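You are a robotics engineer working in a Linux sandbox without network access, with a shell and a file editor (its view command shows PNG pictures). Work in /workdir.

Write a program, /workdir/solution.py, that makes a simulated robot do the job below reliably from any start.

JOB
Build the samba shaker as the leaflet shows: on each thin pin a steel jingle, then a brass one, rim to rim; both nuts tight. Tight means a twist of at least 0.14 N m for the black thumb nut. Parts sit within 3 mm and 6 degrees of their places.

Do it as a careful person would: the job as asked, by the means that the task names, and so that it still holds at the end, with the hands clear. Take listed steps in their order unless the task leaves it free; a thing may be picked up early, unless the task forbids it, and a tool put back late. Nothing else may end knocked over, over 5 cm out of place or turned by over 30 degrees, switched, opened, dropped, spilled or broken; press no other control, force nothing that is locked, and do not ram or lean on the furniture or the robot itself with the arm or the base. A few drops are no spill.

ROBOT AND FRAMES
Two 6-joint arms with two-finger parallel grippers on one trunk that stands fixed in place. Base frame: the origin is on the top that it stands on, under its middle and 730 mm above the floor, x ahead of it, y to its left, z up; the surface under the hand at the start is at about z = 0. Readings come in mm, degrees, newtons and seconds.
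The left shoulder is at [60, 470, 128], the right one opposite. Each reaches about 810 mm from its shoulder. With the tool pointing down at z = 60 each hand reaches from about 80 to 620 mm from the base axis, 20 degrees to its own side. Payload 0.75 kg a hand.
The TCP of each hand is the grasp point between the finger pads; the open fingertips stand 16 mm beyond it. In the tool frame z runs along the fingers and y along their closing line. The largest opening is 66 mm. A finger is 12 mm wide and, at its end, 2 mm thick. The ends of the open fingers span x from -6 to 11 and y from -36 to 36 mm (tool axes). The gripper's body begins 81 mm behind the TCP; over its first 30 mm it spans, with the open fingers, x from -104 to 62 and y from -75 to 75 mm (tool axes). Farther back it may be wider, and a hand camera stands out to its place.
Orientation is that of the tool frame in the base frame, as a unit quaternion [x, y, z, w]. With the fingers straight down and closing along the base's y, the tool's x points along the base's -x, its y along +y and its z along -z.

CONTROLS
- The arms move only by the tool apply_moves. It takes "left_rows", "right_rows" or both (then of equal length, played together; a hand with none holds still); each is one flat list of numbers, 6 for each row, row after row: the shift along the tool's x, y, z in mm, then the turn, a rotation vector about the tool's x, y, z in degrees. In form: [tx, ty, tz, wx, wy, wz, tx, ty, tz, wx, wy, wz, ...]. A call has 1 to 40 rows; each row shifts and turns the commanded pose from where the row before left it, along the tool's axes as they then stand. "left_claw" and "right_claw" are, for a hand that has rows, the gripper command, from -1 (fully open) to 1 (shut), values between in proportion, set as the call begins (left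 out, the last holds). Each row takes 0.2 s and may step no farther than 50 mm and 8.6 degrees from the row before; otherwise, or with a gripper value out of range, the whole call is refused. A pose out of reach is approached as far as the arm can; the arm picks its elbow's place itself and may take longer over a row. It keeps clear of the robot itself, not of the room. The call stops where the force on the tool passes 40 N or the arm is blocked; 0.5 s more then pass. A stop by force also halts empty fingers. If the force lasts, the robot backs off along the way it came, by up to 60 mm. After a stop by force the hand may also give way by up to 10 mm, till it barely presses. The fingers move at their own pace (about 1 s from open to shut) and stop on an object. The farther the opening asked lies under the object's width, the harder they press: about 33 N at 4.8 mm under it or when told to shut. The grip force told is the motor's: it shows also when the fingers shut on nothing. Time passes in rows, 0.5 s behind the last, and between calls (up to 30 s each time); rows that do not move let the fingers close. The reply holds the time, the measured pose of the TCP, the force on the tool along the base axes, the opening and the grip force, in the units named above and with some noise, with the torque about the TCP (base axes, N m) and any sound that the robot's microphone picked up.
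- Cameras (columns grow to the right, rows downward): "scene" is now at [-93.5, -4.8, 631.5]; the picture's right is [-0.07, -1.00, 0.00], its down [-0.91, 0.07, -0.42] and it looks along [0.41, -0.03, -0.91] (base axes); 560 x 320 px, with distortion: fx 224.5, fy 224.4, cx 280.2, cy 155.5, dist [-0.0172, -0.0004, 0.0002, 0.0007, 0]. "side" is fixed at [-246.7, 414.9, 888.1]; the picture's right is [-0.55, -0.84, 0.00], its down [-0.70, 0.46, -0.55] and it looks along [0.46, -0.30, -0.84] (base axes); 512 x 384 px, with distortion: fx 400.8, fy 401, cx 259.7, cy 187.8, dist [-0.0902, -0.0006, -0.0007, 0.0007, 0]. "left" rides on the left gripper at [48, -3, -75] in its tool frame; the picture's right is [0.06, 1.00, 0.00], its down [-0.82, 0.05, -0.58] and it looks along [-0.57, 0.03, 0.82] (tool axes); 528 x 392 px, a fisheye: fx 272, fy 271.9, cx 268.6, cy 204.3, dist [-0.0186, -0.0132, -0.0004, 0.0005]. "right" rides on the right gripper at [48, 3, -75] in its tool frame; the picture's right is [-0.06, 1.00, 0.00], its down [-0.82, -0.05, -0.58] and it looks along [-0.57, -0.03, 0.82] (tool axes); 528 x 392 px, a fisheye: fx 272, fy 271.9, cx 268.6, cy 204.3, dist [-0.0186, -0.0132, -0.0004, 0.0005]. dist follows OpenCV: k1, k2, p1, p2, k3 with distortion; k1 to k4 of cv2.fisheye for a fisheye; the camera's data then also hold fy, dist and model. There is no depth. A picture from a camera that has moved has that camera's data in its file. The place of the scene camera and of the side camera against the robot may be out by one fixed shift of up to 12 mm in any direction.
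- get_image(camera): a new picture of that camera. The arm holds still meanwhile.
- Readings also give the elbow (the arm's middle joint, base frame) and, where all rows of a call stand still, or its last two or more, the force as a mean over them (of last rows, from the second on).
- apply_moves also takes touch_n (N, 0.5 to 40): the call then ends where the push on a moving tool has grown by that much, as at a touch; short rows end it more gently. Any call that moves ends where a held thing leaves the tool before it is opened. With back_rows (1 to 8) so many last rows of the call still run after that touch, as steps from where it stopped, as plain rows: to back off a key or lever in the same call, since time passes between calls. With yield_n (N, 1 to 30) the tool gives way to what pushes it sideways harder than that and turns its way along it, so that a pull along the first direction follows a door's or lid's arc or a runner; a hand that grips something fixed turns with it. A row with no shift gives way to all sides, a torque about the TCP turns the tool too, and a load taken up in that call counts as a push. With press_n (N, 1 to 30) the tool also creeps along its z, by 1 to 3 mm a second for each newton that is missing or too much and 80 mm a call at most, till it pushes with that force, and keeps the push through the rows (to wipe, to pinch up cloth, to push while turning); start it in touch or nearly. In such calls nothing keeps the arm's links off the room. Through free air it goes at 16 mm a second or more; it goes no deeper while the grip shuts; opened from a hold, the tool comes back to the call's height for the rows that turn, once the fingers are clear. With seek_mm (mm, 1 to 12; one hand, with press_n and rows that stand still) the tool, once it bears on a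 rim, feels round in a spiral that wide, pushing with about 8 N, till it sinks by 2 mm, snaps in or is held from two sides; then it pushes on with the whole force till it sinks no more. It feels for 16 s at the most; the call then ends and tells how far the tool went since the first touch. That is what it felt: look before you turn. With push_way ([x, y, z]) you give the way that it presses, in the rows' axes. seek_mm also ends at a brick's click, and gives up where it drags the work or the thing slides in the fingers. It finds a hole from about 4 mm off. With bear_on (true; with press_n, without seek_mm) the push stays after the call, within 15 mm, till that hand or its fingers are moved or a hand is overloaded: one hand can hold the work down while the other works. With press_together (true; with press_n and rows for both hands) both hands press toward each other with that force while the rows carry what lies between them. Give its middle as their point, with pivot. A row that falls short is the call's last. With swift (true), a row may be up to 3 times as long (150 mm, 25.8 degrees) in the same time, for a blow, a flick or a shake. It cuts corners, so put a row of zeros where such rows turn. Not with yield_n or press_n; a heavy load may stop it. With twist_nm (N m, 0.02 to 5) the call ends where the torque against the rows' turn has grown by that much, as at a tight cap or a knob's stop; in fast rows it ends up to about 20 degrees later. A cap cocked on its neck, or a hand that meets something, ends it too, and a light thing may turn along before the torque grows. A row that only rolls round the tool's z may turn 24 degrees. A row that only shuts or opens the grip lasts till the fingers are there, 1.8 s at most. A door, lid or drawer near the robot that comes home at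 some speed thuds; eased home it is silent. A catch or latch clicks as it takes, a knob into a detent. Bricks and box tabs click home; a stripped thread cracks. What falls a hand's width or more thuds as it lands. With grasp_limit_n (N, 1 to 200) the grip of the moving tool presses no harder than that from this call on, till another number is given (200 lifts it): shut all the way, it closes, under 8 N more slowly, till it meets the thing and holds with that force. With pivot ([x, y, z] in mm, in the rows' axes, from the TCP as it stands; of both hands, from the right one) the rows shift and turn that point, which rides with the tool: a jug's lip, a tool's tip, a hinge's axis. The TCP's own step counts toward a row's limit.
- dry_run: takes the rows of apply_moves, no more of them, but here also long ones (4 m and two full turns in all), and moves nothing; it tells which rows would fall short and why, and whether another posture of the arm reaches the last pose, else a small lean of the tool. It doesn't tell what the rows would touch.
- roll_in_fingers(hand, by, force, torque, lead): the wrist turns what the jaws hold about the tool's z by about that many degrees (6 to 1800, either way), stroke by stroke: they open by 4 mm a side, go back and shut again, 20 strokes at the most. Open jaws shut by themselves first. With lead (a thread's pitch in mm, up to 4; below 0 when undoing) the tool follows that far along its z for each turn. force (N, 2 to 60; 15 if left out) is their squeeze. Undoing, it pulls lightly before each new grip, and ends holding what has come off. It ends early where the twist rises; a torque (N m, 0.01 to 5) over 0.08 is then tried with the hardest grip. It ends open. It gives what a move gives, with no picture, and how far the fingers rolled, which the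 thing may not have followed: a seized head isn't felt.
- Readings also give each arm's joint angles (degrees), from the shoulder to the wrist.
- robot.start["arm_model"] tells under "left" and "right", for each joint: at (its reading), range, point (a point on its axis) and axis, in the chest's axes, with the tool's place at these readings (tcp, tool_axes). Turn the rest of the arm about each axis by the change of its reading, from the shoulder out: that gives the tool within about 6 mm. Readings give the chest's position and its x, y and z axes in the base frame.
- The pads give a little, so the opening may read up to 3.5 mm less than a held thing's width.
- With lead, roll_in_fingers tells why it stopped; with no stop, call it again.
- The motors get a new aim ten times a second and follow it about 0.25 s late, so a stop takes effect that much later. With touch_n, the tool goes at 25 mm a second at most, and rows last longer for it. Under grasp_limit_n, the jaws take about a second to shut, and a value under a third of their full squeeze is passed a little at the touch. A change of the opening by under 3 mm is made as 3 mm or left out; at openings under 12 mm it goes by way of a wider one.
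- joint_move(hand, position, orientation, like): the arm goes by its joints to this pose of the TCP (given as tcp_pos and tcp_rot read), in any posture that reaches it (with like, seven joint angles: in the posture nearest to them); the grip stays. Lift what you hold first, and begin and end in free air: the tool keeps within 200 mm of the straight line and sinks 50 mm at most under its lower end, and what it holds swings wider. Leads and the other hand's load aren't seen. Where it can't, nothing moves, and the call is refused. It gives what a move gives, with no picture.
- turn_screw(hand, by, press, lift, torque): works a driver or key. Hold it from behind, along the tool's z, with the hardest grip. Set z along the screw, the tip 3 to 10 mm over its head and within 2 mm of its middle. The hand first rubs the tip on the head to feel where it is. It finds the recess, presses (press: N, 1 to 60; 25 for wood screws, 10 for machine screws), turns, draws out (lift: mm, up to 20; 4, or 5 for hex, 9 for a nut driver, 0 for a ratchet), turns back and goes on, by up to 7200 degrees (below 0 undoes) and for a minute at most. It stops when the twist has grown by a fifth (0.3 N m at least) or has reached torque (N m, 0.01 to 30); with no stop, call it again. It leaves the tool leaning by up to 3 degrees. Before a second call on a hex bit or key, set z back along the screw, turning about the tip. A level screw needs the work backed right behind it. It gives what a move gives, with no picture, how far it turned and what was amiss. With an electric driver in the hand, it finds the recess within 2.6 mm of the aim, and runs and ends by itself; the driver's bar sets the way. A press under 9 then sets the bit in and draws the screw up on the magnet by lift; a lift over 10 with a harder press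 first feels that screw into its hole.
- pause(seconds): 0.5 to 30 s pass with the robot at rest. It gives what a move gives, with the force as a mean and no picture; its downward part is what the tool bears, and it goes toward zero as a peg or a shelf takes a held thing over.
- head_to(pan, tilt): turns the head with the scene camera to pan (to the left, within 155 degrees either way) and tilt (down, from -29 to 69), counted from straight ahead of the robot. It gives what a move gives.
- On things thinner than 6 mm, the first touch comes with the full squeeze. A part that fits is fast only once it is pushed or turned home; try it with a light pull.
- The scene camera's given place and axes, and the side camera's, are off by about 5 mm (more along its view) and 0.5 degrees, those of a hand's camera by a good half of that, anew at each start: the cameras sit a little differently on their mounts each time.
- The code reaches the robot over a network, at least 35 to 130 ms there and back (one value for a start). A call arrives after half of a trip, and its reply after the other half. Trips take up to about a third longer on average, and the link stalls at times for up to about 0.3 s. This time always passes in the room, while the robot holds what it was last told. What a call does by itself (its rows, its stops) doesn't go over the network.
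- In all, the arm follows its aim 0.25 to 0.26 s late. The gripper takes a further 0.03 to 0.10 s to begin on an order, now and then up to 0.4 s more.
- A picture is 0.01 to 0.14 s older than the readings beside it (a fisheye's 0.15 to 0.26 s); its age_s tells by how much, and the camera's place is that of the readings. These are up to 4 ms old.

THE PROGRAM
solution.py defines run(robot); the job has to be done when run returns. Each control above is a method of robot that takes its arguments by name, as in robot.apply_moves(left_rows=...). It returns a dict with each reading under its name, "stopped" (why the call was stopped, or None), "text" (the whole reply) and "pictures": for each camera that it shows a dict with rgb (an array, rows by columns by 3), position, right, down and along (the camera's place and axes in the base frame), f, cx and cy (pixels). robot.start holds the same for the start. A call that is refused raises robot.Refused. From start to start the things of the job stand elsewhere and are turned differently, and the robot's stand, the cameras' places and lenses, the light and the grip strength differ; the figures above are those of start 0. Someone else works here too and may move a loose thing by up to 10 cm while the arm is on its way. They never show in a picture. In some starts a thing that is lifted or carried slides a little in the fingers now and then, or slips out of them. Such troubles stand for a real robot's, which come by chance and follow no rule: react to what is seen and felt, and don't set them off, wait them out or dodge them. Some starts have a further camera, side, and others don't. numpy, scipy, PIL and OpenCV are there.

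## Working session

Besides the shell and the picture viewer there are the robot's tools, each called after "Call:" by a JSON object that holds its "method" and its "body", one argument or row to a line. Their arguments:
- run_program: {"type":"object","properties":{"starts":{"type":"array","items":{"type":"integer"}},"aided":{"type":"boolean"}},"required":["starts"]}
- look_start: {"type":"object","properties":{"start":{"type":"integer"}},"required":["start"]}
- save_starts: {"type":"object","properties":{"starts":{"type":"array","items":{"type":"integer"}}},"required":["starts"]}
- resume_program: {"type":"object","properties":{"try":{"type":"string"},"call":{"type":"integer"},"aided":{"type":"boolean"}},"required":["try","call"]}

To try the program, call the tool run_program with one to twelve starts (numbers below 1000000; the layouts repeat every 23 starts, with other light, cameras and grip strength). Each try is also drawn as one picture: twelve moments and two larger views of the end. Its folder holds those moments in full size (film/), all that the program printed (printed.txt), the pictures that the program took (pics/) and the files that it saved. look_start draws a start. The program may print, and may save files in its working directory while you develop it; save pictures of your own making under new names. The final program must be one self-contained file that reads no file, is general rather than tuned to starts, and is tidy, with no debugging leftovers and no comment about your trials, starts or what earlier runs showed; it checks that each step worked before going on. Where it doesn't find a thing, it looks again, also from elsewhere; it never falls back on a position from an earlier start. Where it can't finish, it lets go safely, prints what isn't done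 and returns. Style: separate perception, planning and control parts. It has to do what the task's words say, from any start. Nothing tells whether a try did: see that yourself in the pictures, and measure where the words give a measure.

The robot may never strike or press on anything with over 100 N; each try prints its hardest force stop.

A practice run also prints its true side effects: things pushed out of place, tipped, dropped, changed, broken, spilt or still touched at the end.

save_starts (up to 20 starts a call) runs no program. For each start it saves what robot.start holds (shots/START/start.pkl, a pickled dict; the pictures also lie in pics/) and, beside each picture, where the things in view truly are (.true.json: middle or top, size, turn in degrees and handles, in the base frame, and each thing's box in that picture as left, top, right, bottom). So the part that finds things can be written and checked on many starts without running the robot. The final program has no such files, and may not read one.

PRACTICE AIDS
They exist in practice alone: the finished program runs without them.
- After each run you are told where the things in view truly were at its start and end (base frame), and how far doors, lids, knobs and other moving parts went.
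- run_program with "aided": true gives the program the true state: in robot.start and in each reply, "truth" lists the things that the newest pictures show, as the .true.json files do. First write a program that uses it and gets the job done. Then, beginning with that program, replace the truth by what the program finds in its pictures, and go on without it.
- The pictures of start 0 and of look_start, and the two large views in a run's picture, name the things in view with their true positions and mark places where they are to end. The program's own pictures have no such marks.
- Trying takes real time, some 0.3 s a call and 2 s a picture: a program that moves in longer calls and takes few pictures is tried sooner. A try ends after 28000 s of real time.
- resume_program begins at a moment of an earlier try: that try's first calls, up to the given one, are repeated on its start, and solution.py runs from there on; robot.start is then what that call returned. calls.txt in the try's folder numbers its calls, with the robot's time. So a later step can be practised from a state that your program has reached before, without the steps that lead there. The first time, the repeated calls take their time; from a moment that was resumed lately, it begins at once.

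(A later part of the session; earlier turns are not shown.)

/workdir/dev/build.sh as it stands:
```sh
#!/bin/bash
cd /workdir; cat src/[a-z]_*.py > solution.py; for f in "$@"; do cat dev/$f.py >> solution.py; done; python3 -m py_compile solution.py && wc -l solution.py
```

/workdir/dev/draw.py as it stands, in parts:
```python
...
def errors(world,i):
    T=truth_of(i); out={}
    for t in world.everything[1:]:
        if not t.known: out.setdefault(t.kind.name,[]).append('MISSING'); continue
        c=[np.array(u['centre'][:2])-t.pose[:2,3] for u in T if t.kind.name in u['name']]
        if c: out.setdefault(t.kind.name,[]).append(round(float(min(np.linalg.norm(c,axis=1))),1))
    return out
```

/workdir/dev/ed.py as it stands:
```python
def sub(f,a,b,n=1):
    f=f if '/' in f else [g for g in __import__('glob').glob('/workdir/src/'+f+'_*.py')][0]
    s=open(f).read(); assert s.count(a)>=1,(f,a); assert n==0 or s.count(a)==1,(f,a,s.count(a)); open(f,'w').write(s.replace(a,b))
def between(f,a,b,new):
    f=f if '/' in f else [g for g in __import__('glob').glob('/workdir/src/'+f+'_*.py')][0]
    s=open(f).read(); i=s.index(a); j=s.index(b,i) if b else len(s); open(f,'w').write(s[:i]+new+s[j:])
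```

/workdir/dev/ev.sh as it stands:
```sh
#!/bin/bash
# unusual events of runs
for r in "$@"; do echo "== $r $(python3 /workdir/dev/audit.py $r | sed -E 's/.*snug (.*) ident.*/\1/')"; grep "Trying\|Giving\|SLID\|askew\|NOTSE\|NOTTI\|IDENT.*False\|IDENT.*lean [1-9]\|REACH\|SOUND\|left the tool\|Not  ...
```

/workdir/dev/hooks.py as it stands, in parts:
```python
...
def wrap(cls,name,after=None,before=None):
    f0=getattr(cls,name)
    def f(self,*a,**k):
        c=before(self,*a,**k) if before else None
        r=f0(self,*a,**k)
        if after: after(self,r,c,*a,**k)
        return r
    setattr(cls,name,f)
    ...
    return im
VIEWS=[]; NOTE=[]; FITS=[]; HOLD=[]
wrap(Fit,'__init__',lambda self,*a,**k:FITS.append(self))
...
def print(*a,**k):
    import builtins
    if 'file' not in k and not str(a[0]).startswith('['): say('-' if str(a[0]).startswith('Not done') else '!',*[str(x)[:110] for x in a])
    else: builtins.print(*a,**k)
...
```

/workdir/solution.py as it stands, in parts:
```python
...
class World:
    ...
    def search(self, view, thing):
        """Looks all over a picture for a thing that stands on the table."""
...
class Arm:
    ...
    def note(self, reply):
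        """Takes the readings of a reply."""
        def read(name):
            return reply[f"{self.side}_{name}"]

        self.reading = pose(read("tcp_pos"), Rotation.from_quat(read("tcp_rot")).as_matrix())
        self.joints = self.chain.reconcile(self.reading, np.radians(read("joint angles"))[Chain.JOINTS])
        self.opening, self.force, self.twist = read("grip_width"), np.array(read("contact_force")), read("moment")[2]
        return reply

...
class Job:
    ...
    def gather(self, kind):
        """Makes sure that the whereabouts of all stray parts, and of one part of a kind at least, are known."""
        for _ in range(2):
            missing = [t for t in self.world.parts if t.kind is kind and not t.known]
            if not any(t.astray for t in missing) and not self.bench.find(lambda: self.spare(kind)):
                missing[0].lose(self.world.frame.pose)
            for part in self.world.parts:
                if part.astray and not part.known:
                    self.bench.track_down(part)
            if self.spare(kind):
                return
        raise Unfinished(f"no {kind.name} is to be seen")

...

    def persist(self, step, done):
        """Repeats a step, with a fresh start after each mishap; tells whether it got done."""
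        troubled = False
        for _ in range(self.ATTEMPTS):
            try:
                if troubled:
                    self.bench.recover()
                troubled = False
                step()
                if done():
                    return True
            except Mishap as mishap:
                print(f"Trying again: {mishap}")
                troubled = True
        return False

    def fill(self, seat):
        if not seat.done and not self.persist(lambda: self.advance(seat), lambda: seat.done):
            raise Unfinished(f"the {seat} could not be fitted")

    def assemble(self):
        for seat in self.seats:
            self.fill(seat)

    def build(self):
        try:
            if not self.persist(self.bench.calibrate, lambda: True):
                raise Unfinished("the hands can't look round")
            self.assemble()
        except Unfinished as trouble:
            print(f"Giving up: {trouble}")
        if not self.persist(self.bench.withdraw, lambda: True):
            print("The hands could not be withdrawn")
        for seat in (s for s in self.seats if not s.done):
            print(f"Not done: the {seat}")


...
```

Call:
{"method": "run_program", "body": {
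  "starts": [151,152,153,154,155,156,157,158,159,160,161,162]
}}

```text
start 151: the program ran to its end; ended at 987 s after 677 calls; force stops 0; side effects: none; picture: runs/033_start151/film.png
truly, at the start (base frame, mm): green shaker frame middle [264.0, -26.0, 32.0], turned -92.0 degrees; steel jingle middle [365.0, 278.0, 28.0], turned -95.0 degrees; steel jingle middle [442.0, 271.0, 28.0], turned -95.0 degrees; steel jingle middle [359.0, 200.0, 28.0], turned -95.0 degrees; steel jingle middle [436.0, 194.0, 28.0], turned -95.0 degrees; brass jingle middle [305.0, -334.0, 23.0], turned -87.0 degrees; brass jingle middle [383.0, -330.0, 23.0], turned -87.0 degrees; brass jingle middle [308.0, -412.0, 23.0], turned -87.0 degrees; brass jingle middle [386.0, -408.0, 23.0], turned -87.0 degrees; red spacer middle [82.0, 84.0, 15.0], turned 108.0 degrees; red spacer middle [150.0, 33.0, 15.0], turned 99.0 degrees; red spacer middle [223.0, -314.0, 15.0], turned -142.0 degrees; yellow top rail middle [358.0, -125.0, 5.0], turned -83.0 degrees; black thumb nut middle [163.0, -61.0, 10.0], turned -18.0 degrees; black thumb nut middle [434.0, -113.0, 10.0], turned 149.0 degrees; jingle peg board middle [345.0, -371.0, 16.0], turned -87.0 degrees
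truly, at the end (base frame, mm): green shaker frame middle [264.0, -25.0, 32.0], turned -93.0 degrees; steel jingle middle [260.0, -121.0, 16.0], turned -139.0 degrees; steel jingle middle [270.0, 70.0, 16.0], turned -154.0 degrees; steel jingle middle [261.0, -65.0, 16.0], turned -137.0 degrees; steel jingle middle [266.0, 14.0, 16.0], turned -153.0 degrees; brass jingle middle [263.0, -65.0, 23.0], turned -48.0 degrees; brass jingle middle [268.0, 69.0, 23.0], turned -33.0 degrees; brass jingle middle [258.0, -119.0, 23.0], turned -62.0 degrees; brass jingle middle [266.0, 16.0, 23.0], turned -33.0 degrees; red spacer middle [271.0, 109.0, 27.0], turned 124.0 degrees; red spacer middle [257.0, -161.0, 27.0], turned 79.0 degrees; red spacer middle [263.0, -26.0, 27.0], turned -115.0 degrees; yellow top rail middle [265.0, -25.0, 46.0], turned -93.0 degrees; black thumb nut middle [256.0, -160.0, 61.0], turned -64.0 degrees; black thumb nut middle [271.0, 110.0, 61.0], turned 155.0 degrees; jingle peg board middle [341.0, -374.0, 16.0], turned -87.0 degrees
[677] END robot t 987 real 1506 cpu 65

start 152: the program ran to its end; ended at 1076 s after 739 calls; force stops 0; side effects: none; picture: runs/033_start152/film.png
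truly, at the start (base frame, mm): green shaker frame middle [203.0, 36.0, 32.0], turned -94.0 degrees; steel jingle middle [289.0, 356.0, 28.0], turned -87.0 degrees; steel jingle middle [367.0, 360.0, 28.0], turned -87.0 degrees; steel jingle middle [293.0, 278.0, 28.0], turned -87.0 degrees; steel jingle middle [371.0, 282.0, 28.0], turned -87.0 degrees; brass jingle middle [198.0, -245.0, 23.0], turned -90.0 degrees; brass jingle middle [276.0, -245.0, 23.0], turned -90.0 degrees; brass jingle middle [197.0, -323.0, 23.0], turned -90.0 degrees; brass jingle middle [275.0, -323.0, 23.0], turned -90.0 degrees; red spacer middle [132.0, 183.0, 15.0], turned 171.0 degrees; red spacer middle [128.0, 99.0, 15.0], turned -165.0 degrees; red spacer middle [136.0, -313.0, 15.0], turned 71.0 degrees; yellow top rail middle [295.0, 46.0, 5.0], turned -99.0 degrees; black thumb nut middle [275.0, -398.0, 10.0], turned 22.0 degrees; black thumb nut middle [140.0, -54.0, 10.0], turned 78.0 degrees; jingle peg board middle [330.0, 319.0, 16.0], turned -87.0 degrees
truly, at the end (base frame, mm): green shaker frame middle [203.0, 34.0, 32.0], turned -95.0 degrees; steel jingle middle [194.0, -59.0, 16.0], turned -161.0 degrees; steel jingle middle [207.0, 74.0, 16.0], turned -164.0 degrees; steel jingle middle [200.0, -5.0, 16.0], turned -120.0 degrees; steel jingle middle [212.0, 128.0, 16.0], turned -155.0 degrees; brass jingle middle [200.0, -6.0, 23.0], turned -79.0 degrees; brass jingle middle [212.0, 129.0, 23.0], turned -51.0 degrees; brass jingle middle [193.0, -61.0, 23.0], turned -42.0 degrees; brass jingle middle [207.0, 75.0, 23.0], turned -51.0 degrees; red spacer middle [215.0, 169.0, 27.0], turned -172.0 degrees; red spacer middle [190.0, -101.0, 27.0], turned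 180.0 degrees; red spacer middle [203.0, 34.0, 27.0], turned 84.0 degrees; yellow top rail middle [203.0, 33.0, 46.0], turned -95.0 degrees; black thumb nut middle [190.0, -100.0, 61.0], turned 67.0 degrees; black thumb nut middle [215.0, 169.0, 61.0], turned 6.0 degrees; jingle peg board middle [327.0, 322.0, 16.0], turned -87.0 degrees
[101] ! Trying again: stopped in row 15 (left hand): the held thing left the tool; the commanded pose is now the measu
[739] END robot t 1076 real 1584 cpu 72

start 153: the program ran to its end; ended at 1141 s after 777 calls; force stops 0; side effects: none; picture: runs/033_start153/film.png
truly, at the start (base frame, mm): green shaker frame middle [252.0, -141.0, 32.0], turned -90.0 degrees; steel jingle middle [336.0, 175.0, 28.0], turned -71.0 degrees; steel jingle middle [410.0, 201.0, 28.0], turned -71.0 degrees; steel jingle middle [362.0, 101.0, 28.0], turned -71.0 degrees; steel jingle middle [436.0, 127.0, 28.0], turned -71.0 degrees; brass jingle middle [361.0, -413.0, 23.0], turned -105.0 degrees; brass jingle middle [436.0, -433.0, 23.0], turned -105.0 degrees; brass jingle middle [340.0, -488.0, 23.0], turned -105.0 degrees; brass jingle middle [416.0, -509.0, 23.0], turned -105.0 degrees; red spacer middle [76.0, 57.0, 15.0], turned -23.0 degrees; red spacer middle [230.0, 186.0, 15.0], turned -127.0 degrees; red spacer middle [71.0, -141.0, 15.0], turned 167.0 degrees; yellow top rail middle [412.0, -124.0, 5.0], turned -90.0 degrees; black thumb nut middle [204.0, -230.0, 10.0], turned 103.0 degrees; black thumb nut middle [167.0, -168.0, 10.0], turned 34.0 degrees; jingle peg board middle [388.0, -461.0, 16.0], turned -105.0 degrees
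truly, at the end (base frame, mm): green shaker frame middle [245.0, -137.0, 32.0], turned -89.0 degrees; steel jingle middle [246.0, -176.0, 16.0], turned -97.0 degrees; steel jingle middle [245.0, -99.0, 16.0], turned -120.0 degrees; steel jingle middle [247.0, -231.0, 16.0], turned -29.0 degrees; steel jingle middle [244.0, -43.0, 16.0], turned -120.0 degrees; brass jingle middle [246.0, -176.0, 23.0], turned -83.0 degrees; brass jingle middle [244.0, -42.0, 23.0], turned -59.0 degrees; brass jingle middle [246.0, -232.0, 23.0], turned -60.0 degrees; brass jingle middle [245.0, -96.0, 23.0], turned -59.0 degrees; red spacer middle [247.0, -272.0, 27.0], turned -22.0 degrees; red spacer middle [243.0, -2.0, 27.0], turned -142.0 degrees; red spacer middle [245.0, -137.0, 27.0], turned 150.0 degrees; yellow top rail middle [245.0, -137.0, 46.0], turned -89.0 degrees; black thumb nut middle [243.0, -2.0, 61.0], turned 171.0 degrees; black thumb nut middle [248.0, -272.0, 61.0], turned -5.0 degrees; jingle peg board middle [386.0, -460.0, 16.0], turned -106.0 degrees
[777] END robot t 1140 real 1618 cpu 92

start 154: the program ran to its end; ended at 1173 s after 771 calls; force stops 0; side effects: none; picture: runs/033_start154/film.png
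truly, at the start (base frame, mm): green shaker frame middle [129.0, 59.0, 32.0], turned 89.0 degrees; steel jingle middle [376.0, 262.0, 28.0], turned -89.0 degrees; steel jingle middle [454.0, 263.0, 28.0], turned -89.0 degrees; steel jingle middle [377.0, 184.0, 28.0], turned -89.0 degrees; steel jingle middle [455.0, 185.0, 28.0], turned -89.0 degrees; brass jingle middle [334.0, -285.0, 23.0], turned -73.0 degrees; brass jingle middle [409.0, -262.0, 23.0], turned -73.0 degrees; brass jingle middle [357.0, -359.0, 23.0], turned -73.0 degrees; brass jingle middle [432.0, -337.0, 23.0], turned -73.0 degrees; red spacer middle [514.0, 201.0, 15.0], turned -135.0 degrees; red spacer middle [384.0, 338.0, 15.0], turned -116.0 degrees; red spacer middle [193.0, -343.0, 15.0], turned 147.0 degrees; yellow top rail middle [345.0, -49.0, 5.0], turned -110.0 degrees; black thumb nut middle [321.0, -453.0, 10.0], turned 145.0 degrees; black thumb nut middle [53.0, -92.0, 10.0], turned -111.0 degrees; jingle peg board middle [415.0, 224.0, 16.0], turned -89.0 degrees
truly, at the end (base frame, mm): green shaker frame middle [126.0, 58.0, 32.0], turned 88.0 degrees; steel jingle middle [123.0, -37.0, 16.0], turned -151.0 degrees; steel jingle middle [127.0, 97.0, 16.0], turned -152.0 degrees; steel jingle middle [125.0, 17.0, 16.0], turned -137.0 degrees; steel jingle middle [128.0, 154.0, 16.0], turned -151.0 degrees; brass jingle middle [124.0, 19.0, 23.0], turned -17.0 degrees; brass jingle middle [127.0, 98.0, 23.0], turned -16.0 degrees; brass jingle middle [123.0, -37.0, 23.0], turned -12.0 degrees; brass jingle middle [128.0, 153.0, 23.0], turned -14.0 degrees; red spacer middle [130.0, 192.0, 27.0], turned 173.0 degrees; red spacer middle [122.0, -77.0, 27.0], turned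 177.0 degrees; red spacer middle [126.0, 58.0, 27.0], turned -151.0 degrees; yellow top rail middle [126.0, 59.0, 46.0], turned -92.0 degrees; black thumb nut middle [122.0, -77.0, 61.0], turned -167.0 degrees; black thumb nut middle [130.0, 193.0, 61.0], turned -126.0 degrees; jingle peg board middle [379.0, -312.0, 16.0], turned -72.0 degrees
[771] END robot t 1173 real 1644 cpu 76

start 155: the program ran to its end; ended at 1196 s after 761 calls; force stops 0; side effects: none; picture: runs/033_start155/film.png
truly, at the start (base frame, mm): green shaker frame middle [166.0, 25.0, 32.0], turned -90.0 degrees; steel jingle middle [329.0, 316.0, 28.0], turned -101.0 degrees; steel jingle middle [406.0, 301.0, 28.0], turned -101.0 degrees; steel jingle middle [314.0, 239.0, 28.0], turned -101.0 degrees; steel jingle middle [391.0, 224.0, 28.0], turned -101.0 degrees; brass jingle middle [188.0, -279.0, 23.0], turned -106.0 degrees; brass jingle middle [263.0, -300.0, 23.0], turned -106.0 degrees; brass jingle middle [167.0, -354.0, 23.0], turned -106.0 degrees; brass jingle middle [242.0, -375.0, 23.0], turned -106.0 degrees; red spacer middle [56.0, 130.0, 15.0], turned -4.0 degrees; red spacer middle [70.0, 35.0, 15.0], turned 71.0 degrees; red spacer middle [-51.0, -172.0, 15.0], turned 136.0 degrees; yellow top rail middle [231.0, 9.0, 5.0], turned -93.0 degrees; black thumb nut middle [112.0, -54.0, 10.0], turned 156.0 degrees; black thumb nut middle [-6.0, -115.0, 10.0], turned -31.0 degrees; shaker leaflet middle [488.0, -95.0, 133.0], turned -82.0 degrees
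truly, at the end (base frame, mm): green shaker frame middle [163.0, 27.0, 32.0], turned -90.0 degrees; steel jingle middle [163.0, -68.0, 16.0], turned -165.0 degrees; steel jingle middle [164.0, 67.0, 16.0], turned -167.0 degrees; steel jingle middle [162.0, -13.0, 16.0], turned -150.0 degrees; steel jingle middle [164.0, 123.0, 16.0], turned -151.0 degrees; brass jingle middle [164.0, 68.0, 23.0], turned -76.0 degrees; brass jingle middle [164.0, 123.0, 23.0], turned -61.0 degrees; brass jingle middle [163.0, -67.0, 23.0], turned -61.0 degrees; brass jingle middle [162.0, -12.0, 23.0], turned -46.0 degrees; red spacer middle [162.0, 28.0, 27.0], turned 48.0 degrees; red spacer middle [163.0, 162.0, 27.0], turned 99.0 degrees; red spacer middle [162.0, -108.0, 27.0], turned 99.0 degrees; yellow top rail middle [163.0, 27.0, 46.0], turned -90.0 degrees; black thumb nut middle [163.0, 162.0, 61.0], turned 73.0 degrees; black thumb nut middle [162.0, -108.0, 61.0], turned -7.0 degrees; tube rattle middle [535.0, 600.0, 70.0], turned -90.0 degrees
[322] ! Trying again: the spacer is not where it was
[761] END robot t 1196 real 1661 cpu 79

start 156: the program ran to its end; ended at 1139 s after 731 calls; force stops 0; side effects: none; picture: runs/033_start156/film.png
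truly, at the start (base frame, mm): green shaker frame middle [184.0, -76.0, 32.0], turned 99.0 degrees; steel jingle middle [388.0, 339.0, 28.0], turned -80.0 degrees; steel jingle middle [465.0, 352.0, 28.0], turned -80.0 degrees; steel jingle middle [401.0, 262.0, 28.0], turned -80.0 degrees; steel jingle middle [478.0, 275.0, 28.0], turned -80.0 degrees; brass jingle middle [316.0, -193.0, 23.0], turned -94.0 degrees; brass jingle middle [394.0, -198.0, 23.0], turned -94.0 degrees; brass jingle middle [311.0, -270.0, 23.0], turned -94.0 degrees; brass jingle middle [389.0, -275.0, 23.0], turned -94.0 degrees; red spacer middle [329.0, 2.0, 15.0], turned 118.0 degrees; red spacer middle [251.0, 403.0, 15.0], turned -136.0 degrees; red spacer middle [333.0, -88.0, 15.0], turned -157.0 degrees; yellow top rail middle [409.0, 31.0, 5.0], turned 82.0 degrees; black thumb nut middle [387.0, -359.0, 10.0], turned -16.0 degrees; black thumb nut middle [269.0, -23.0, 10.0], turned 90.0 degrees; jingle peg board middle [353.0, -234.0, 16.0], turned -94.0 degrees
truly, at the end (base frame, mm): green shaker frame middle [178.0, -78.0, 32.0], turned 97.0 degrees; steel jingle middle [191.0, -171.0, 16.0], turned -95.0 degrees; steel jingle middle [173.0, -38.0, 16.0], turned -144.0 degrees; steel jingle middle [183.0, -118.0, 16.0], turned -128.0 degrees; steel jingle middle [167.0, 16.0, 16.0], turned -143.0 degrees; brass jingle middle [173.0, -38.0, 23.0], turned -68.0 degrees; brass jingle middle [167.0, 16.0, 23.0], turned -67.0 degrees; brass jingle middle [190.0, -172.0, 23.0], turned -68.0 degrees; brass jingle middle [183.0, -118.0, 23.0], turned -53.0 degrees; red spacer middle [162.0, 56.0, 27.0], turned 91.0 degrees; red spacer middle [179.0, -78.0, 27.0], turned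 165.0 degrees; red spacer middle [195.0, -212.0, 27.0], turned -144.0 degrees; yellow top rail middle [179.0, -78.0, 46.0], turned 97.0 degrees; black thumb nut middle [195.0, -212.0, 61.0], turned 25.0 degrees; black thumb nut middle [162.0, 56.0, 61.0], turned 40.0 degrees; jingle peg board middle [428.0, 310.0, 16.0], turned -80.0 degrees
[731] END robot t 1139 real 1690 cpu 107

start 157: the program ran to its end; ended at 1009 s after 683 calls; force stops 0; side effects: none; picture: runs/033_start157/film.png
truly, at the start (base frame, mm): green shaker frame middle [214.0, -50.0, 32.0], turned -89.0 degrees; steel jingle middle [290.0, 269.0, 28.0], turned -85.0 degrees; steel jingle middle [367.0, 276.0, 28.0], turned -85.0 degrees; steel jingle middle [297.0, 191.0, 28.0], turned -85.0 degrees; steel jingle middle [375.0, 198.0, 28.0], turned -85.0 degrees; brass jingle middle [290.0, -299.0, 23.0], turned -89.0 degrees; brass jingle middle [368.0, -298.0, 23.0], turned -89.0 degrees; brass jingle middle [292.0, -377.0, 23.0], turned -89.0 degrees; brass jingle middle [369.0, -376.0, 23.0], turned -89.0 degrees; red spacer middle [478.0, 218.0, 15.0], turned 86.0 degrees; red spacer middle [146.0, 38.0, 15.0], turned 140.0 degrees; red spacer middle [-69.0, -327.0, 15.0], turned -61.0 degrees; yellow top rail middle [312.0, -15.0, 5.0], turned -94.0 degrees; black thumb nut middle [137.0, -57.0, 10.0], turned 111.0 degrees; black thumb nut middle [163.0, -147.0, 10.0], turned 179.0 degrees; shaker leaflet middle [525.0, -83.0, 133.0], turned -94.0 degrees
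truly, at the end (base frame, mm): green shaker frame middle [212.0, -49.0, 32.0], turned -90.0 degrees; steel jingle middle [213.0, -145.0, 16.0], turned -151.0 degrees; steel jingle middle [212.0, -9.0, 16.0], turned -150.0 degrees; steel jingle middle [211.0, -89.0, 16.0], turned -119.0 degrees; steel jingle middle [210.0, 46.0, 16.0], turned -133.0 degrees; brass jingle middle [212.0, -8.0, 23.0], turned -30.0 degrees; brass jingle middle [211.0, 47.0, 23.0], turned -45.0 degrees; brass jingle middle [213.0, -143.0, 23.0], turned -61.0 degrees; brass jingle middle [212.0, -88.0, 23.0], turned -14.0 degrees; red spacer middle [211.0, 87.0, 27.0], turned 39.0 degrees; red spacer middle [212.0, -183.0, 27.0], turned 140.0 degrees; red spacer middle [212.0, -49.0, 27.0], turned -128.0 degrees; yellow top rail middle [212.0, -48.0, 46.0], turned -90.0 degrees; black thumb nut middle [213.0, -184.0, 61.0], turned 85.0 degrees; black thumb nut middle [211.0, 86.0, 61.0], turned -131.0 degrees; jingle peg board middle [326.0, -339.0, 16.0], turned -89.0 degrees
[683] END robot t 1008 real 1519 cpu 66

start 158: the program ran to its end; ended at 1110 s after 736 calls; force stops 0; side effects: none; picture: runs/033_start158/film.png
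truly, at the start (base frame, mm): green shaker frame middle [215.0, 0.0, 32.0], turned -90.0 degrees; steel jingle middle [298.0, 289.0, 28.0], turned -91.0 degrees; steel jingle middle [376.0, 288.0, 28.0], turned -91.0 degrees; steel jingle middle [297.0, 211.0, 28.0], turned -91.0 degrees; steel jingle middle [375.0, 210.0, 28.0], turned -91.0 degrees; brass jingle middle [303.0, -284.0, 23.0], turned -69.0 degrees; brass jingle middle [376.0, -256.0, 23.0], turned -69.0 degrees; brass jingle middle [331.0, -357.0, 23.0], turned -69.0 degrees; brass jingle middle [404.0, -329.0, 23.0], turned -69.0 degrees; red spacer middle [143.0, 202.0, 15.0], turned 84.0 degrees; red spacer middle [124.0, -80.0, 15.0], turned 52.0 degrees; red spacer middle [11.0, -231.0, 15.0], turned -61.0 degrees; yellow top rail middle [353.0, -27.0, 5.0], turned -85.0 degrees; black thumb nut middle [142.0, -279.0, 10.0], turned -70.0 degrees; black thumb nut middle [109.0, -16.0, 10.0], turned -64.0 degrees; jingle peg board middle [336.0, 249.0, 16.0], turned -91.0 degrees
truly, at the end (base frame, mm): green shaker frame middle [203.0, 3.0, 32.0], turned -91.0 degrees; steel jingle middle [202.0, -93.0, 16.0], turned -151.0 degrees; steel jingle middle [201.0, -38.0, 16.0], turned -151.0 degrees; steel jingle middle [202.0, 43.0, 16.0], turned -137.0 degrees; steel jingle middle [205.0, 98.0, 16.0], turned -137.0 degrees; brass jingle middle [202.0, -37.0, 23.0], turned -16.0 degrees; brass jingle middle [205.0, 99.0, 23.0], turned -16.0 degrees; brass jingle middle [202.0, -91.0, 23.0], turned -1.0 degrees; brass jingle middle [204.0, 43.0, 23.0], turned -1.0 degrees; red spacer middle [205.0, 138.0, 27.0], turned 81.0 degrees; red spacer middle [200.0, -132.0, 27.0], turned 51.0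 degrees; red spacer middle [204.0, 3.0, 27.0], turned -88.0 degrees; yellow top rail middle [203.0, 2.0, 46.0], turned -91.0 degrees; black thumb nut middle [200.0, -132.0, 61.0], turned -99.0 degrees; black thumb nut middle [206.0, 138.0, 61.0], turned -84.0 degrees; tube rattle middle [585.0, 600.0, 70.0], turned -90.0 degrees
[736] END robot t 1110 real 1662 cpu 68

start 159: the program ran to its end; ended at 1128 s after 756 calls; force stops 0; side effects: none; picture: runs/033_start159/film.png
truly, at the start (base frame, mm): green shaker frame middle [299.0, -59.0, 32.0], turned -91.0 degrees; steel jingle middle [386.0, 254.0, 28.0], turned -90.0 degrees; steel jingle middle [464.0, 254.0, 28.0], turned -90.0 degrees; steel jingle middle [386.0, 176.0, 28.0], turned -90.0 degrees; steel jingle middle [464.0, 176.0, 28.0], turned -90.0 degrees; brass jingle middle [383.0, -322.0, 23.0], turned -81.0 degrees; brass jingle middle [460.0, -309.0, 23.0], turned -81.0 degrees; brass jingle middle [395.0, -399.0, 23.0], turned -81.0 degrees; brass jingle middle [472.0, -386.0, 23.0], turned -81.0 degrees; red spacer middle [547.0, 311.0, 15.0], turned 38.0 degrees; red spacer middle [233.0, 105.0, 15.0], turned -169.0 degrees; red spacer middle [154.0, -339.0, 15.0], turned 69.0 degrees; yellow top rail middle [459.0, -41.0, 5.0], turned -75.0 degrees; black thumb nut middle [196.0, -15.0, 10.0], turned -165.0 degrees; black thumb nut middle [14.0, -287.0, 10.0], turned 137.0 degrees; jingle peg board middle [425.0, 215.0, 16.0], turned -90.0 degrees
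truly, at the end (base frame, mm): green shaker frame middle [290.0, -65.0, 32.0], turned -94.0 degrees; steel jingle middle [282.0, -159.0, 16.0], turned -130.0 degrees; steel jingle middle [293.0, -25.0, 16.0], turned -154.0 degrees; steel jingle middle [286.0, -104.0, 16.0], turned -139.0 degrees; steel jingle middle [296.0, 31.0, 16.0], turned -155.0 degrees; brass jingle middle [283.0, -158.0, 23.0], turned -65.0 degrees; brass jingle middle [297.0, 31.0, 23.0], turned -18.0 degrees; brass jingle middle [288.0, -104.0, 23.0], turned -52.0 degrees; brass jingle middle [293.0, -24.0, 23.0], turned -49.0 degrees; red spacer middle [299.0, 70.0, 27.0], turned -8.0 degrees; red spacer middle [279.0, -199.0, 27.0], turned -177.0 degrees; red spacer middle [291.0, -65.0, 27.0], turned 81.0 degrees; yellow top rail middle [291.0, -64.0, 46.0], turned -94.0 degrees; black thumb nut middle [300.0, 70.0, 61.0], turned -160.0 degrees; black thumb nut middle [280.0, -199.0, 61.0], turned 64.0 degrees; jingle peg board middle [423.0, -355.0, 16.0], turned -81.0 degrees
[756] END robot t 1128 real 1727 cpu 107

start 160: the program ran to its end; ended at 1340 s after 846 calls; force stops 0; side effects: none; picture: runs/033_start160/film.png
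truly, at the start (base frame, mm): green shaker frame middle [315.0, -100.0, 32.0], turned -90.0 degrees; steel jingle middle [393.0, 241.0, 28.0], turned -98.0 degrees; steel jingle middle [470.0, 230.0, 28.0], turned -98.0 degrees; steel jingle middle [382.0, 164.0, 28.0], turned -98.0 degrees; steel jingle middle [459.0, 153.0, 28.0], turned -98.0 degrees; brass jingle middle [411.0, -337.0, 23.0], turned -101.0 degrees; brass jingle middle [487.0, -352.0, 23.0], turned -101.0 degrees; brass jingle middle [396.0, -413.0, 23.0], turned -101.0 degrees; brass jingle middle [472.0, -428.0, 23.0], turned -101.0 degrees; red spacer middle [217.0, -223.0, 15.0], turned -42.0 degrees; red spacer middle [397.0, 61.0, 15.0], turned -35.0 degrees; red spacer middle [195.0, -278.0, 15.0], turned -165.0 degrees; yellow top rail middle [451.0, -124.0, 5.0], turned -80.0 degrees; black thumb nut middle [195.0, -149.0, 10.0], turned -62.0 degrees; black thumb nut middle [349.0, -518.0, 10.0], turned 144.0 degrees; jingle peg board middle [441.0, -383.0, 16.0], turned -101.0 degrees
truly, at the end (base frame, mm): green shaker frame middle [309.0, -96.0, 32.0], turned -91.0 degrees; steel jingle middle [307.0, -190.0, 16.0], turned -126.0 degrees; steel jingle middle [311.0, -2.0, 16.0], turned -166.0 degrees; steel jingle middle [309.0, -137.0, 16.0], turned -158.0 degrees; steel jingle middle [309.0, -56.0, 16.0], turned -151.0 degrees; brass jingle middle [309.0, -135.0, 23.0], turned -76.0 degrees; brass jingle middle [310.0, 0.0, 23.0], turned -67.0 degrees; brass jingle middle [308.0, -190.0, 23.0], turned -62.0 degrees; brass jingle middle [311.0, -56.0, 23.0], turned -60.0 degrees; red spacer middle [307.0, -232.0, 27.0], turned -30.0 degrees; red spacer middle [312.0,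 40.0, 27.0], turned -64.0 degrees; red spacer middle [309.0, -96.0, 27.0], turned -166.0 degrees; yellow top rail middle [310.0, -95.0, 46.0], turned -91.0 degrees; black thumb nut middle [311.0, 39.0, 61.0], turned -74.0 degrees; black thumb nut middle [307.0, -231.0, 61.0], turned 137.0 degrees; jingle peg board middle [440.0, -383.0, 16.0], turned -101.0 degrees
[151] ! Trying again: the steel jingle is not where it was
[846] END robot t 1340 real 1862 cpu 131

start 161: the program ran to its end; ended at 1109 s after 720 calls; force stops 0; side effects: none; picture: runs/033_start161/film.png
truly, at the start (base frame, mm): green shaker frame middle [161.0, 28.0, 32.0], turned -89.0 degrees; steel jingle middle [250.0, 341.0, 28.0], turned -82.0 degrees; steel jingle middle [328.0, 352.0, 28.0], turned -82.0 degrees; steel jingle middle [262.0, 264.0, 28.0], turned -82.0 degrees; steel jingle middle [339.0, 275.0, 28.0], turned -82.0 degrees; brass jingle middle [232.0, -213.0, 23.0], turned -89.0 degrees; brass jingle middle [310.0, -211.0, 23.0], turned -89.0 degrees; brass jingle middle [234.0, -291.0, 23.0], turned -89.0 degrees; brass jingle middle [312.0, -289.0, 23.0], turned -89.0 degrees; red spacer middle [97.0, 279.0, 15.0], turned -53.0 degrees; red spacer middle [340.0, 80.0, 15.0], turned 118.0 degrees; red spacer middle [295.0, -365.0, 15.0], turned 46.0 degrees; yellow top rail middle [286.0, 45.0, 5.0], turned -86.0 degrees; black thumb nut middle [163.0, -361.0, 10.0], turned -109.0 degrees; black thumb nut middle [70.0, 40.0, 10.0], turned -79.0 degrees; jingle peg board middle [295.0, 308.0, 16.0], turned -82.0 degrees
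truly, at the end (base frame, mm): green shaker frame middle [162.0, 25.0, 32.0], turned -89.0 degrees; steel jingle middle [164.0, -69.0, 16.0], turned -133.0 degrees; steel jingle middle [163.0, -15.0, 16.0], turned -149.0 degrees; steel jingle middle [160.0, 65.0, 16.0], turned -118.0 degrees; steel jingle middle [159.0, 119.0, 16.0], turned -134.0 degrees; brass jingle middle [164.0, -15.0, 23.0], turned -59.0 degrees; brass jingle middle [160.0, 121.0, 23.0], turned -44.0 degrees; brass jingle middle [164.0, -70.0, 23.0], turned -43.0 degrees; brass jingle middle [162.0, 65.0, 23.0], turned -28.0 degrees; red spacer middle [161.0, 25.0, 27.0], turned -51.0 degrees; red spacer middle [159.0, 160.0, 27.0], turned 109.0 degrees; red spacer middle [164.0, -111.0, 27.0], turned 95.0 degrees; yellow top rail middle [162.0, 25.0, 46.0], turned -89.0 degrees; black thumb nut middle [164.0, -110.0, 61.0], turned -104.0 degrees; black thumb nut middle [160.0, 160.0, 61.0], turned -103.0 degrees; tube rattle middle [535.0, 600.0, 70.0], turned -90.0 degrees
[720] END robot t 1109 real 1689 cpu 72

start 162: the program ran to its end; ended at 1089 s after 701 calls; force stops 0; side effects: none; picture: runs/033_start162/film.png
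truly, at the start (base frame, mm): green shaker frame middle [309.0, -30.0, 32.0], turned -90.0 degrees; steel jingle middle [413.0, 197.0, 28.0], turned -84.0 degrees; steel jingle middle [491.0, 205.0, 28.0], turned -84.0 degrees; steel jingle middle [421.0, 120.0, 28.0], turned -84.0 degrees; steel jingle middle [499.0, 128.0, 28.0], turned -84.0 degrees; brass jingle middle [375.0, -342.0, 23.0], turned -91.0 degrees; brass jingle middle [453.0, -343.0, 23.0], turned -91.0 degrees; brass jingle middle [374.0, -420.0, 23.0], turned -91.0 degrees; brass jingle middle [452.0, -421.0, 23.0], turned -91.0 degrees; red spacer middle [124.0, 122.0, 15.0], turned 178.0 degrees; red spacer middle [224.0, -107.0, 15.0], turned -128.0 degrees; red spacer middle [222.0, -505.0, 15.0], turned -86.0 degrees; yellow top rail middle [444.0, -102.0, 5.0], turned -67.0 degrees; black thumb nut middle [358.0, -558.0, 10.0], turned -104.0 degrees; black thumb nut middle [297.0, -354.0, 10.0], turned -16.0 degrees; jingle peg board middle [456.0, 163.0, 16.0], turned -84.0 degrees
truly, at the end (base frame, mm): green shaker frame middle [314.0, -24.0, 32.0], turned -90.0 degrees; steel jingle middle [315.0, -119.0, 16.0], turned -124.0 degrees; steel jingle middle [315.0, 17.0, 16.0], turned -151.0 degrees; steel jingle middle [315.0, -65.0, 16.0], turned -135.0 degrees; steel jingle middle [314.0, 71.0, 16.0], turned -136.0 degrees; brass jingle middle [315.0, -63.0, 23.0], turned -75.0 degrees; brass jingle middle [315.0, 15.0, 23.0], turned -60.0 degrees; brass jingle middle [314.0, -120.0, 23.0], turned -40.0 degrees; brass jingle middle [315.0, 71.0, 23.0], turned -15.0 degrees; red spacer middle [315.0, 111.0, 27.0], turned 173.0 degrees; red spacer middle [314.0, -159.0, 27.0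], turned -114.0 degrees; red spacer middle [315.0, -24.0, 27.0], turned 4.0 degrees; yellow top rail middle [314.0, -24.0, 46.0], turned -91.0 degrees; black thumb nut middle [315.0, 111.0, 61.0], turned -37.0 degrees; black thumb nut middle [314.0, -159.0, 61.0], turned -24.0 degrees; jingle peg board middle [409.0, -384.0, 16.0], turned -91.0 degrees
[701] END robot t 1089 real 1655 cpu 63
```

```bash
cd /workdir && dev/ev.sh runs/033_start*; cat dev/audit.py
```

```text
== runs/033_start151 ['0.31', '0.26'] missed pecks {}
== runs/033_start152 ['0.28', '0.26'] missed pecks {'ste': 1, 'spa': 1}
[99] SLID 0.28 0.72
[101] STOPPED apply_moves stopped in row 15 (left hand): the held thing left the tool; the commanded pose is n
== runs/033_start153 ['0.26', '0.29'] missed pecks {}
[58] SLID 0.55 0.76
== runs/033_start154 ['0.26', '0.29'] missed pecks {'spa': 1, 'thu': 1}
== runs/033_start155 ['0.27', '0.27'] missed pecks {'spa': 3, 'thu': 1}
[322] ! Trying again: the spacer is not where it was
== runs/033_start156 ['0.26', '0.26'] missed pecks {}
== runs/033_start157 ['0.27', '0.26'] missed pecks {'thu': 1}
== runs/033_start158 ['0.33', '0.26'] missed pecks {'thu': 2}
== runs/033_start159 ['0.28', '0.27'] missed pecks {'thu': 2}
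[160] SLID 0.39 0.64
== runs/033_start160 ['0.22', '0.23'] missed pecks {'thu': 1}
[151] ! Trying again: the steel jingle is not where it was
[253] SLID 0.43 0.70
== runs/033_start161 ['0.27', '0.27'] missed pecks {}
== runs/033_start162 ['0.26', '0.26'] missed pecks {}
"""audit.py runs...: last true tilts, twists, pecks, troubles"""
import sys,pickle,re,collections,numpy as np
for run in sys.argv[1:]:
    txt=open(run+'/log.txt').read(); L=pickle.load(open(run+'/log.pkl','rb'))['log']; bad=[]
    T=[r['truth'] for n,name,kw,r in L if name=='get_image' and r.get('truth')]
    for t in T[-12:]:
        for x in (t['things'] if isinstance(t,dict) else t):
            if any(w in x['name'] for w in('steel','brass','rail','nut')) and x['tilt']>6: bad.append((x['name'][:11],int(x['tilt'])))
    pecks=collections.Counter((m[0][:3],m[1]) for m in re.findall(r'PECK (.*) (True|False)',txt))
    print(run[5:],'tilted',set(bad) if T else '?','snug',re.findall(r'snug (\S+) friction',txt),'missed pecks',{k[0]:v for k,v in pecks.items() if k[1]=='False'},
          'ident',txt.count('IDENT'),'slid',txt.count('SLID'),'stop',txt.count('STOPPED'),'reach',txt.count('REACH'),'sound',txt.count('SOUND'),'not done',txt.count('Not done'))
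```

```bash
cd /workdir && python3 - <<'E'
exec(open('dev/ed.py').read())
sub('h','''if t.kind is kind and not t.known]''','''if t.kind is kind and t not in self.world.things]''')
sub('h','''        if not self.persist(self.bench.calibrate, lambda: True):''','''        if not self.persist(self.bench.calibrate):''')
sub('h','''        if not self.persist(self.bench.withdraw, lambda: True):''','''        if not self.persist(self.bench.withdraw):''')
sub('h','''    def persist(self, step, done):''','''    def persist(self, step, done=lambda: True):''')
sub('h','''    def assemble(self):
        for seat in self.seats:
            self.fill(seat)

''','')
sub('h','''            self.assemble()
''','''            for seat in self.seats:
                self.fill(seat)
''')
E
grep -n assemble dev/hooks.py; dev/build.sh && awk 'length>125' solution.py; python3 -m pyflakes solution.py 2>&1 | head; python3 - <<'E'
import re,ast
s=open('/workdir/solution.py').read(); t=ast.parse(s)
names=[n.name for n in ast.walk(t) if isinstance(n,(ast.FunctionDef,ast.ClassDef))]
names+=[x.id for n in ast.walk(t) if isinstance(n,ast.Assign) for tg in n.targets for x in ast.walk(tg) if isinstance(x,ast.Name) and x.id.isupper()]
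print('unused',[n for n in set(names) if len(re.findall(r'\b'+n+r'\b',s))<2])
attrs={x.attr for x in ast.walk(t) if isinstance(x,ast.Attribute) and isinstance(x.ctx,ast.Store)}
print('write-only',[a for a in attrs if not any(isinstance(x,ast.Attribute) and x.attr==a and isinstance(x.ctx,ast.Load) for x in ast.walk(t))])
print([l for l in s.split('\n') if re.search(r'open\(|print\(|pickle|truth|import ',l)])
E
head -12 solution.py; tail -32 solution.py
```

```text
2263 solution.py
python3.13: No module named pyflakes
unused ['__getitem__', '__str__']
write-only ['force']
['import contextlib', 'import itertools', 'import cv2', 'import numpy as np', 'from scipy.spatial.transform import Rotation', '                print(f"The {self.side} arm goes on from where it stands: {refusal}")', '                print(f"Trying again: {mishap}")', '            print(f"Giving up: {trouble}")', '            print("The hands could not be withdrawn")', '            print(f"Not done: the {seat}")']
import contextlib
import itertools

import cv2
import numpy as np
from scipy.spatial.transform import Rotation

# ======================================================================================
# GEOMETRY: poses are 4 x 4 matrices, lengths are in mm
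# ======================================================================================

UP = np.array([0.0, 0.0, 1.0])
            try:
                if troubled:
                    self.bench.recover()
                troubled = False
                step()
                if done():
                    return True
            except Mishap as mishap:
                print(f"Trying again: {mishap}")
                troubled = True
        return False

    def fill(self, seat):
        if not seat.done and not self.persist(lambda: self.advance(seat), lambda: seat.done):
            raise Unfinished(f"the {seat} could not be fitted")

    def build(self):
        try:
            if not self.persist(self.bench.calibrate):
                raise Unfinished("the hands can't look round")
            for seat in self.seats:
                self.fill(seat)
        except Unfinished as trouble:
            print(f"Giving up: {trouble}")
        if not self.persist(self.bench.withdraw):
            print("The hands could not be withdrawn")
        for seat in (s for s in self.seats if not s.done):
            print(f"Not done: the {seat}")


def run(robot):
    Job(robot).build()
```

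```bash
cd /workdir && python3 - <<'E'
exec(open('dev/ed.py').read())
sub('f','''self.opening, self.force, self.twist = read("grip_width"), np.array(read("contact_force")), read("moment")[2]''','''self.opening, self.twist = read("grip_width"), read("moment")[2]''')
sub('a','''import contextlib
''','''"""Builds the samba shaker: steel jingles, brass jingles, spacers, top rail and two tight thumb nuts.

Perception fits models of the things to their outlines in the pictures, and keeps one estimate of the things,
the cameras and the arms' errors. Planning chooses the arm, the grasp and the route. Control slips each part
over its pin, checks that it sits, and screws the nuts down while the other hand holds the frame.
"""

import contextlib
''')
sub('dev/hooks.py','''VIEWS=[]; NOTE=[]''','''wrap(Arm,'note',lambda self,r,c,reply:setattr(self,'force',np.array(reply[self.side+'_contact_force'])))
VIEWS=[]; NOTE=[]''')
E
dev/build.sh && cp solution.py dev/solution_034.py && md5sum solution.py
```

```text
2270 solution.py
d9b6b57bc1069f393466d00865addf4e  solution.py
```

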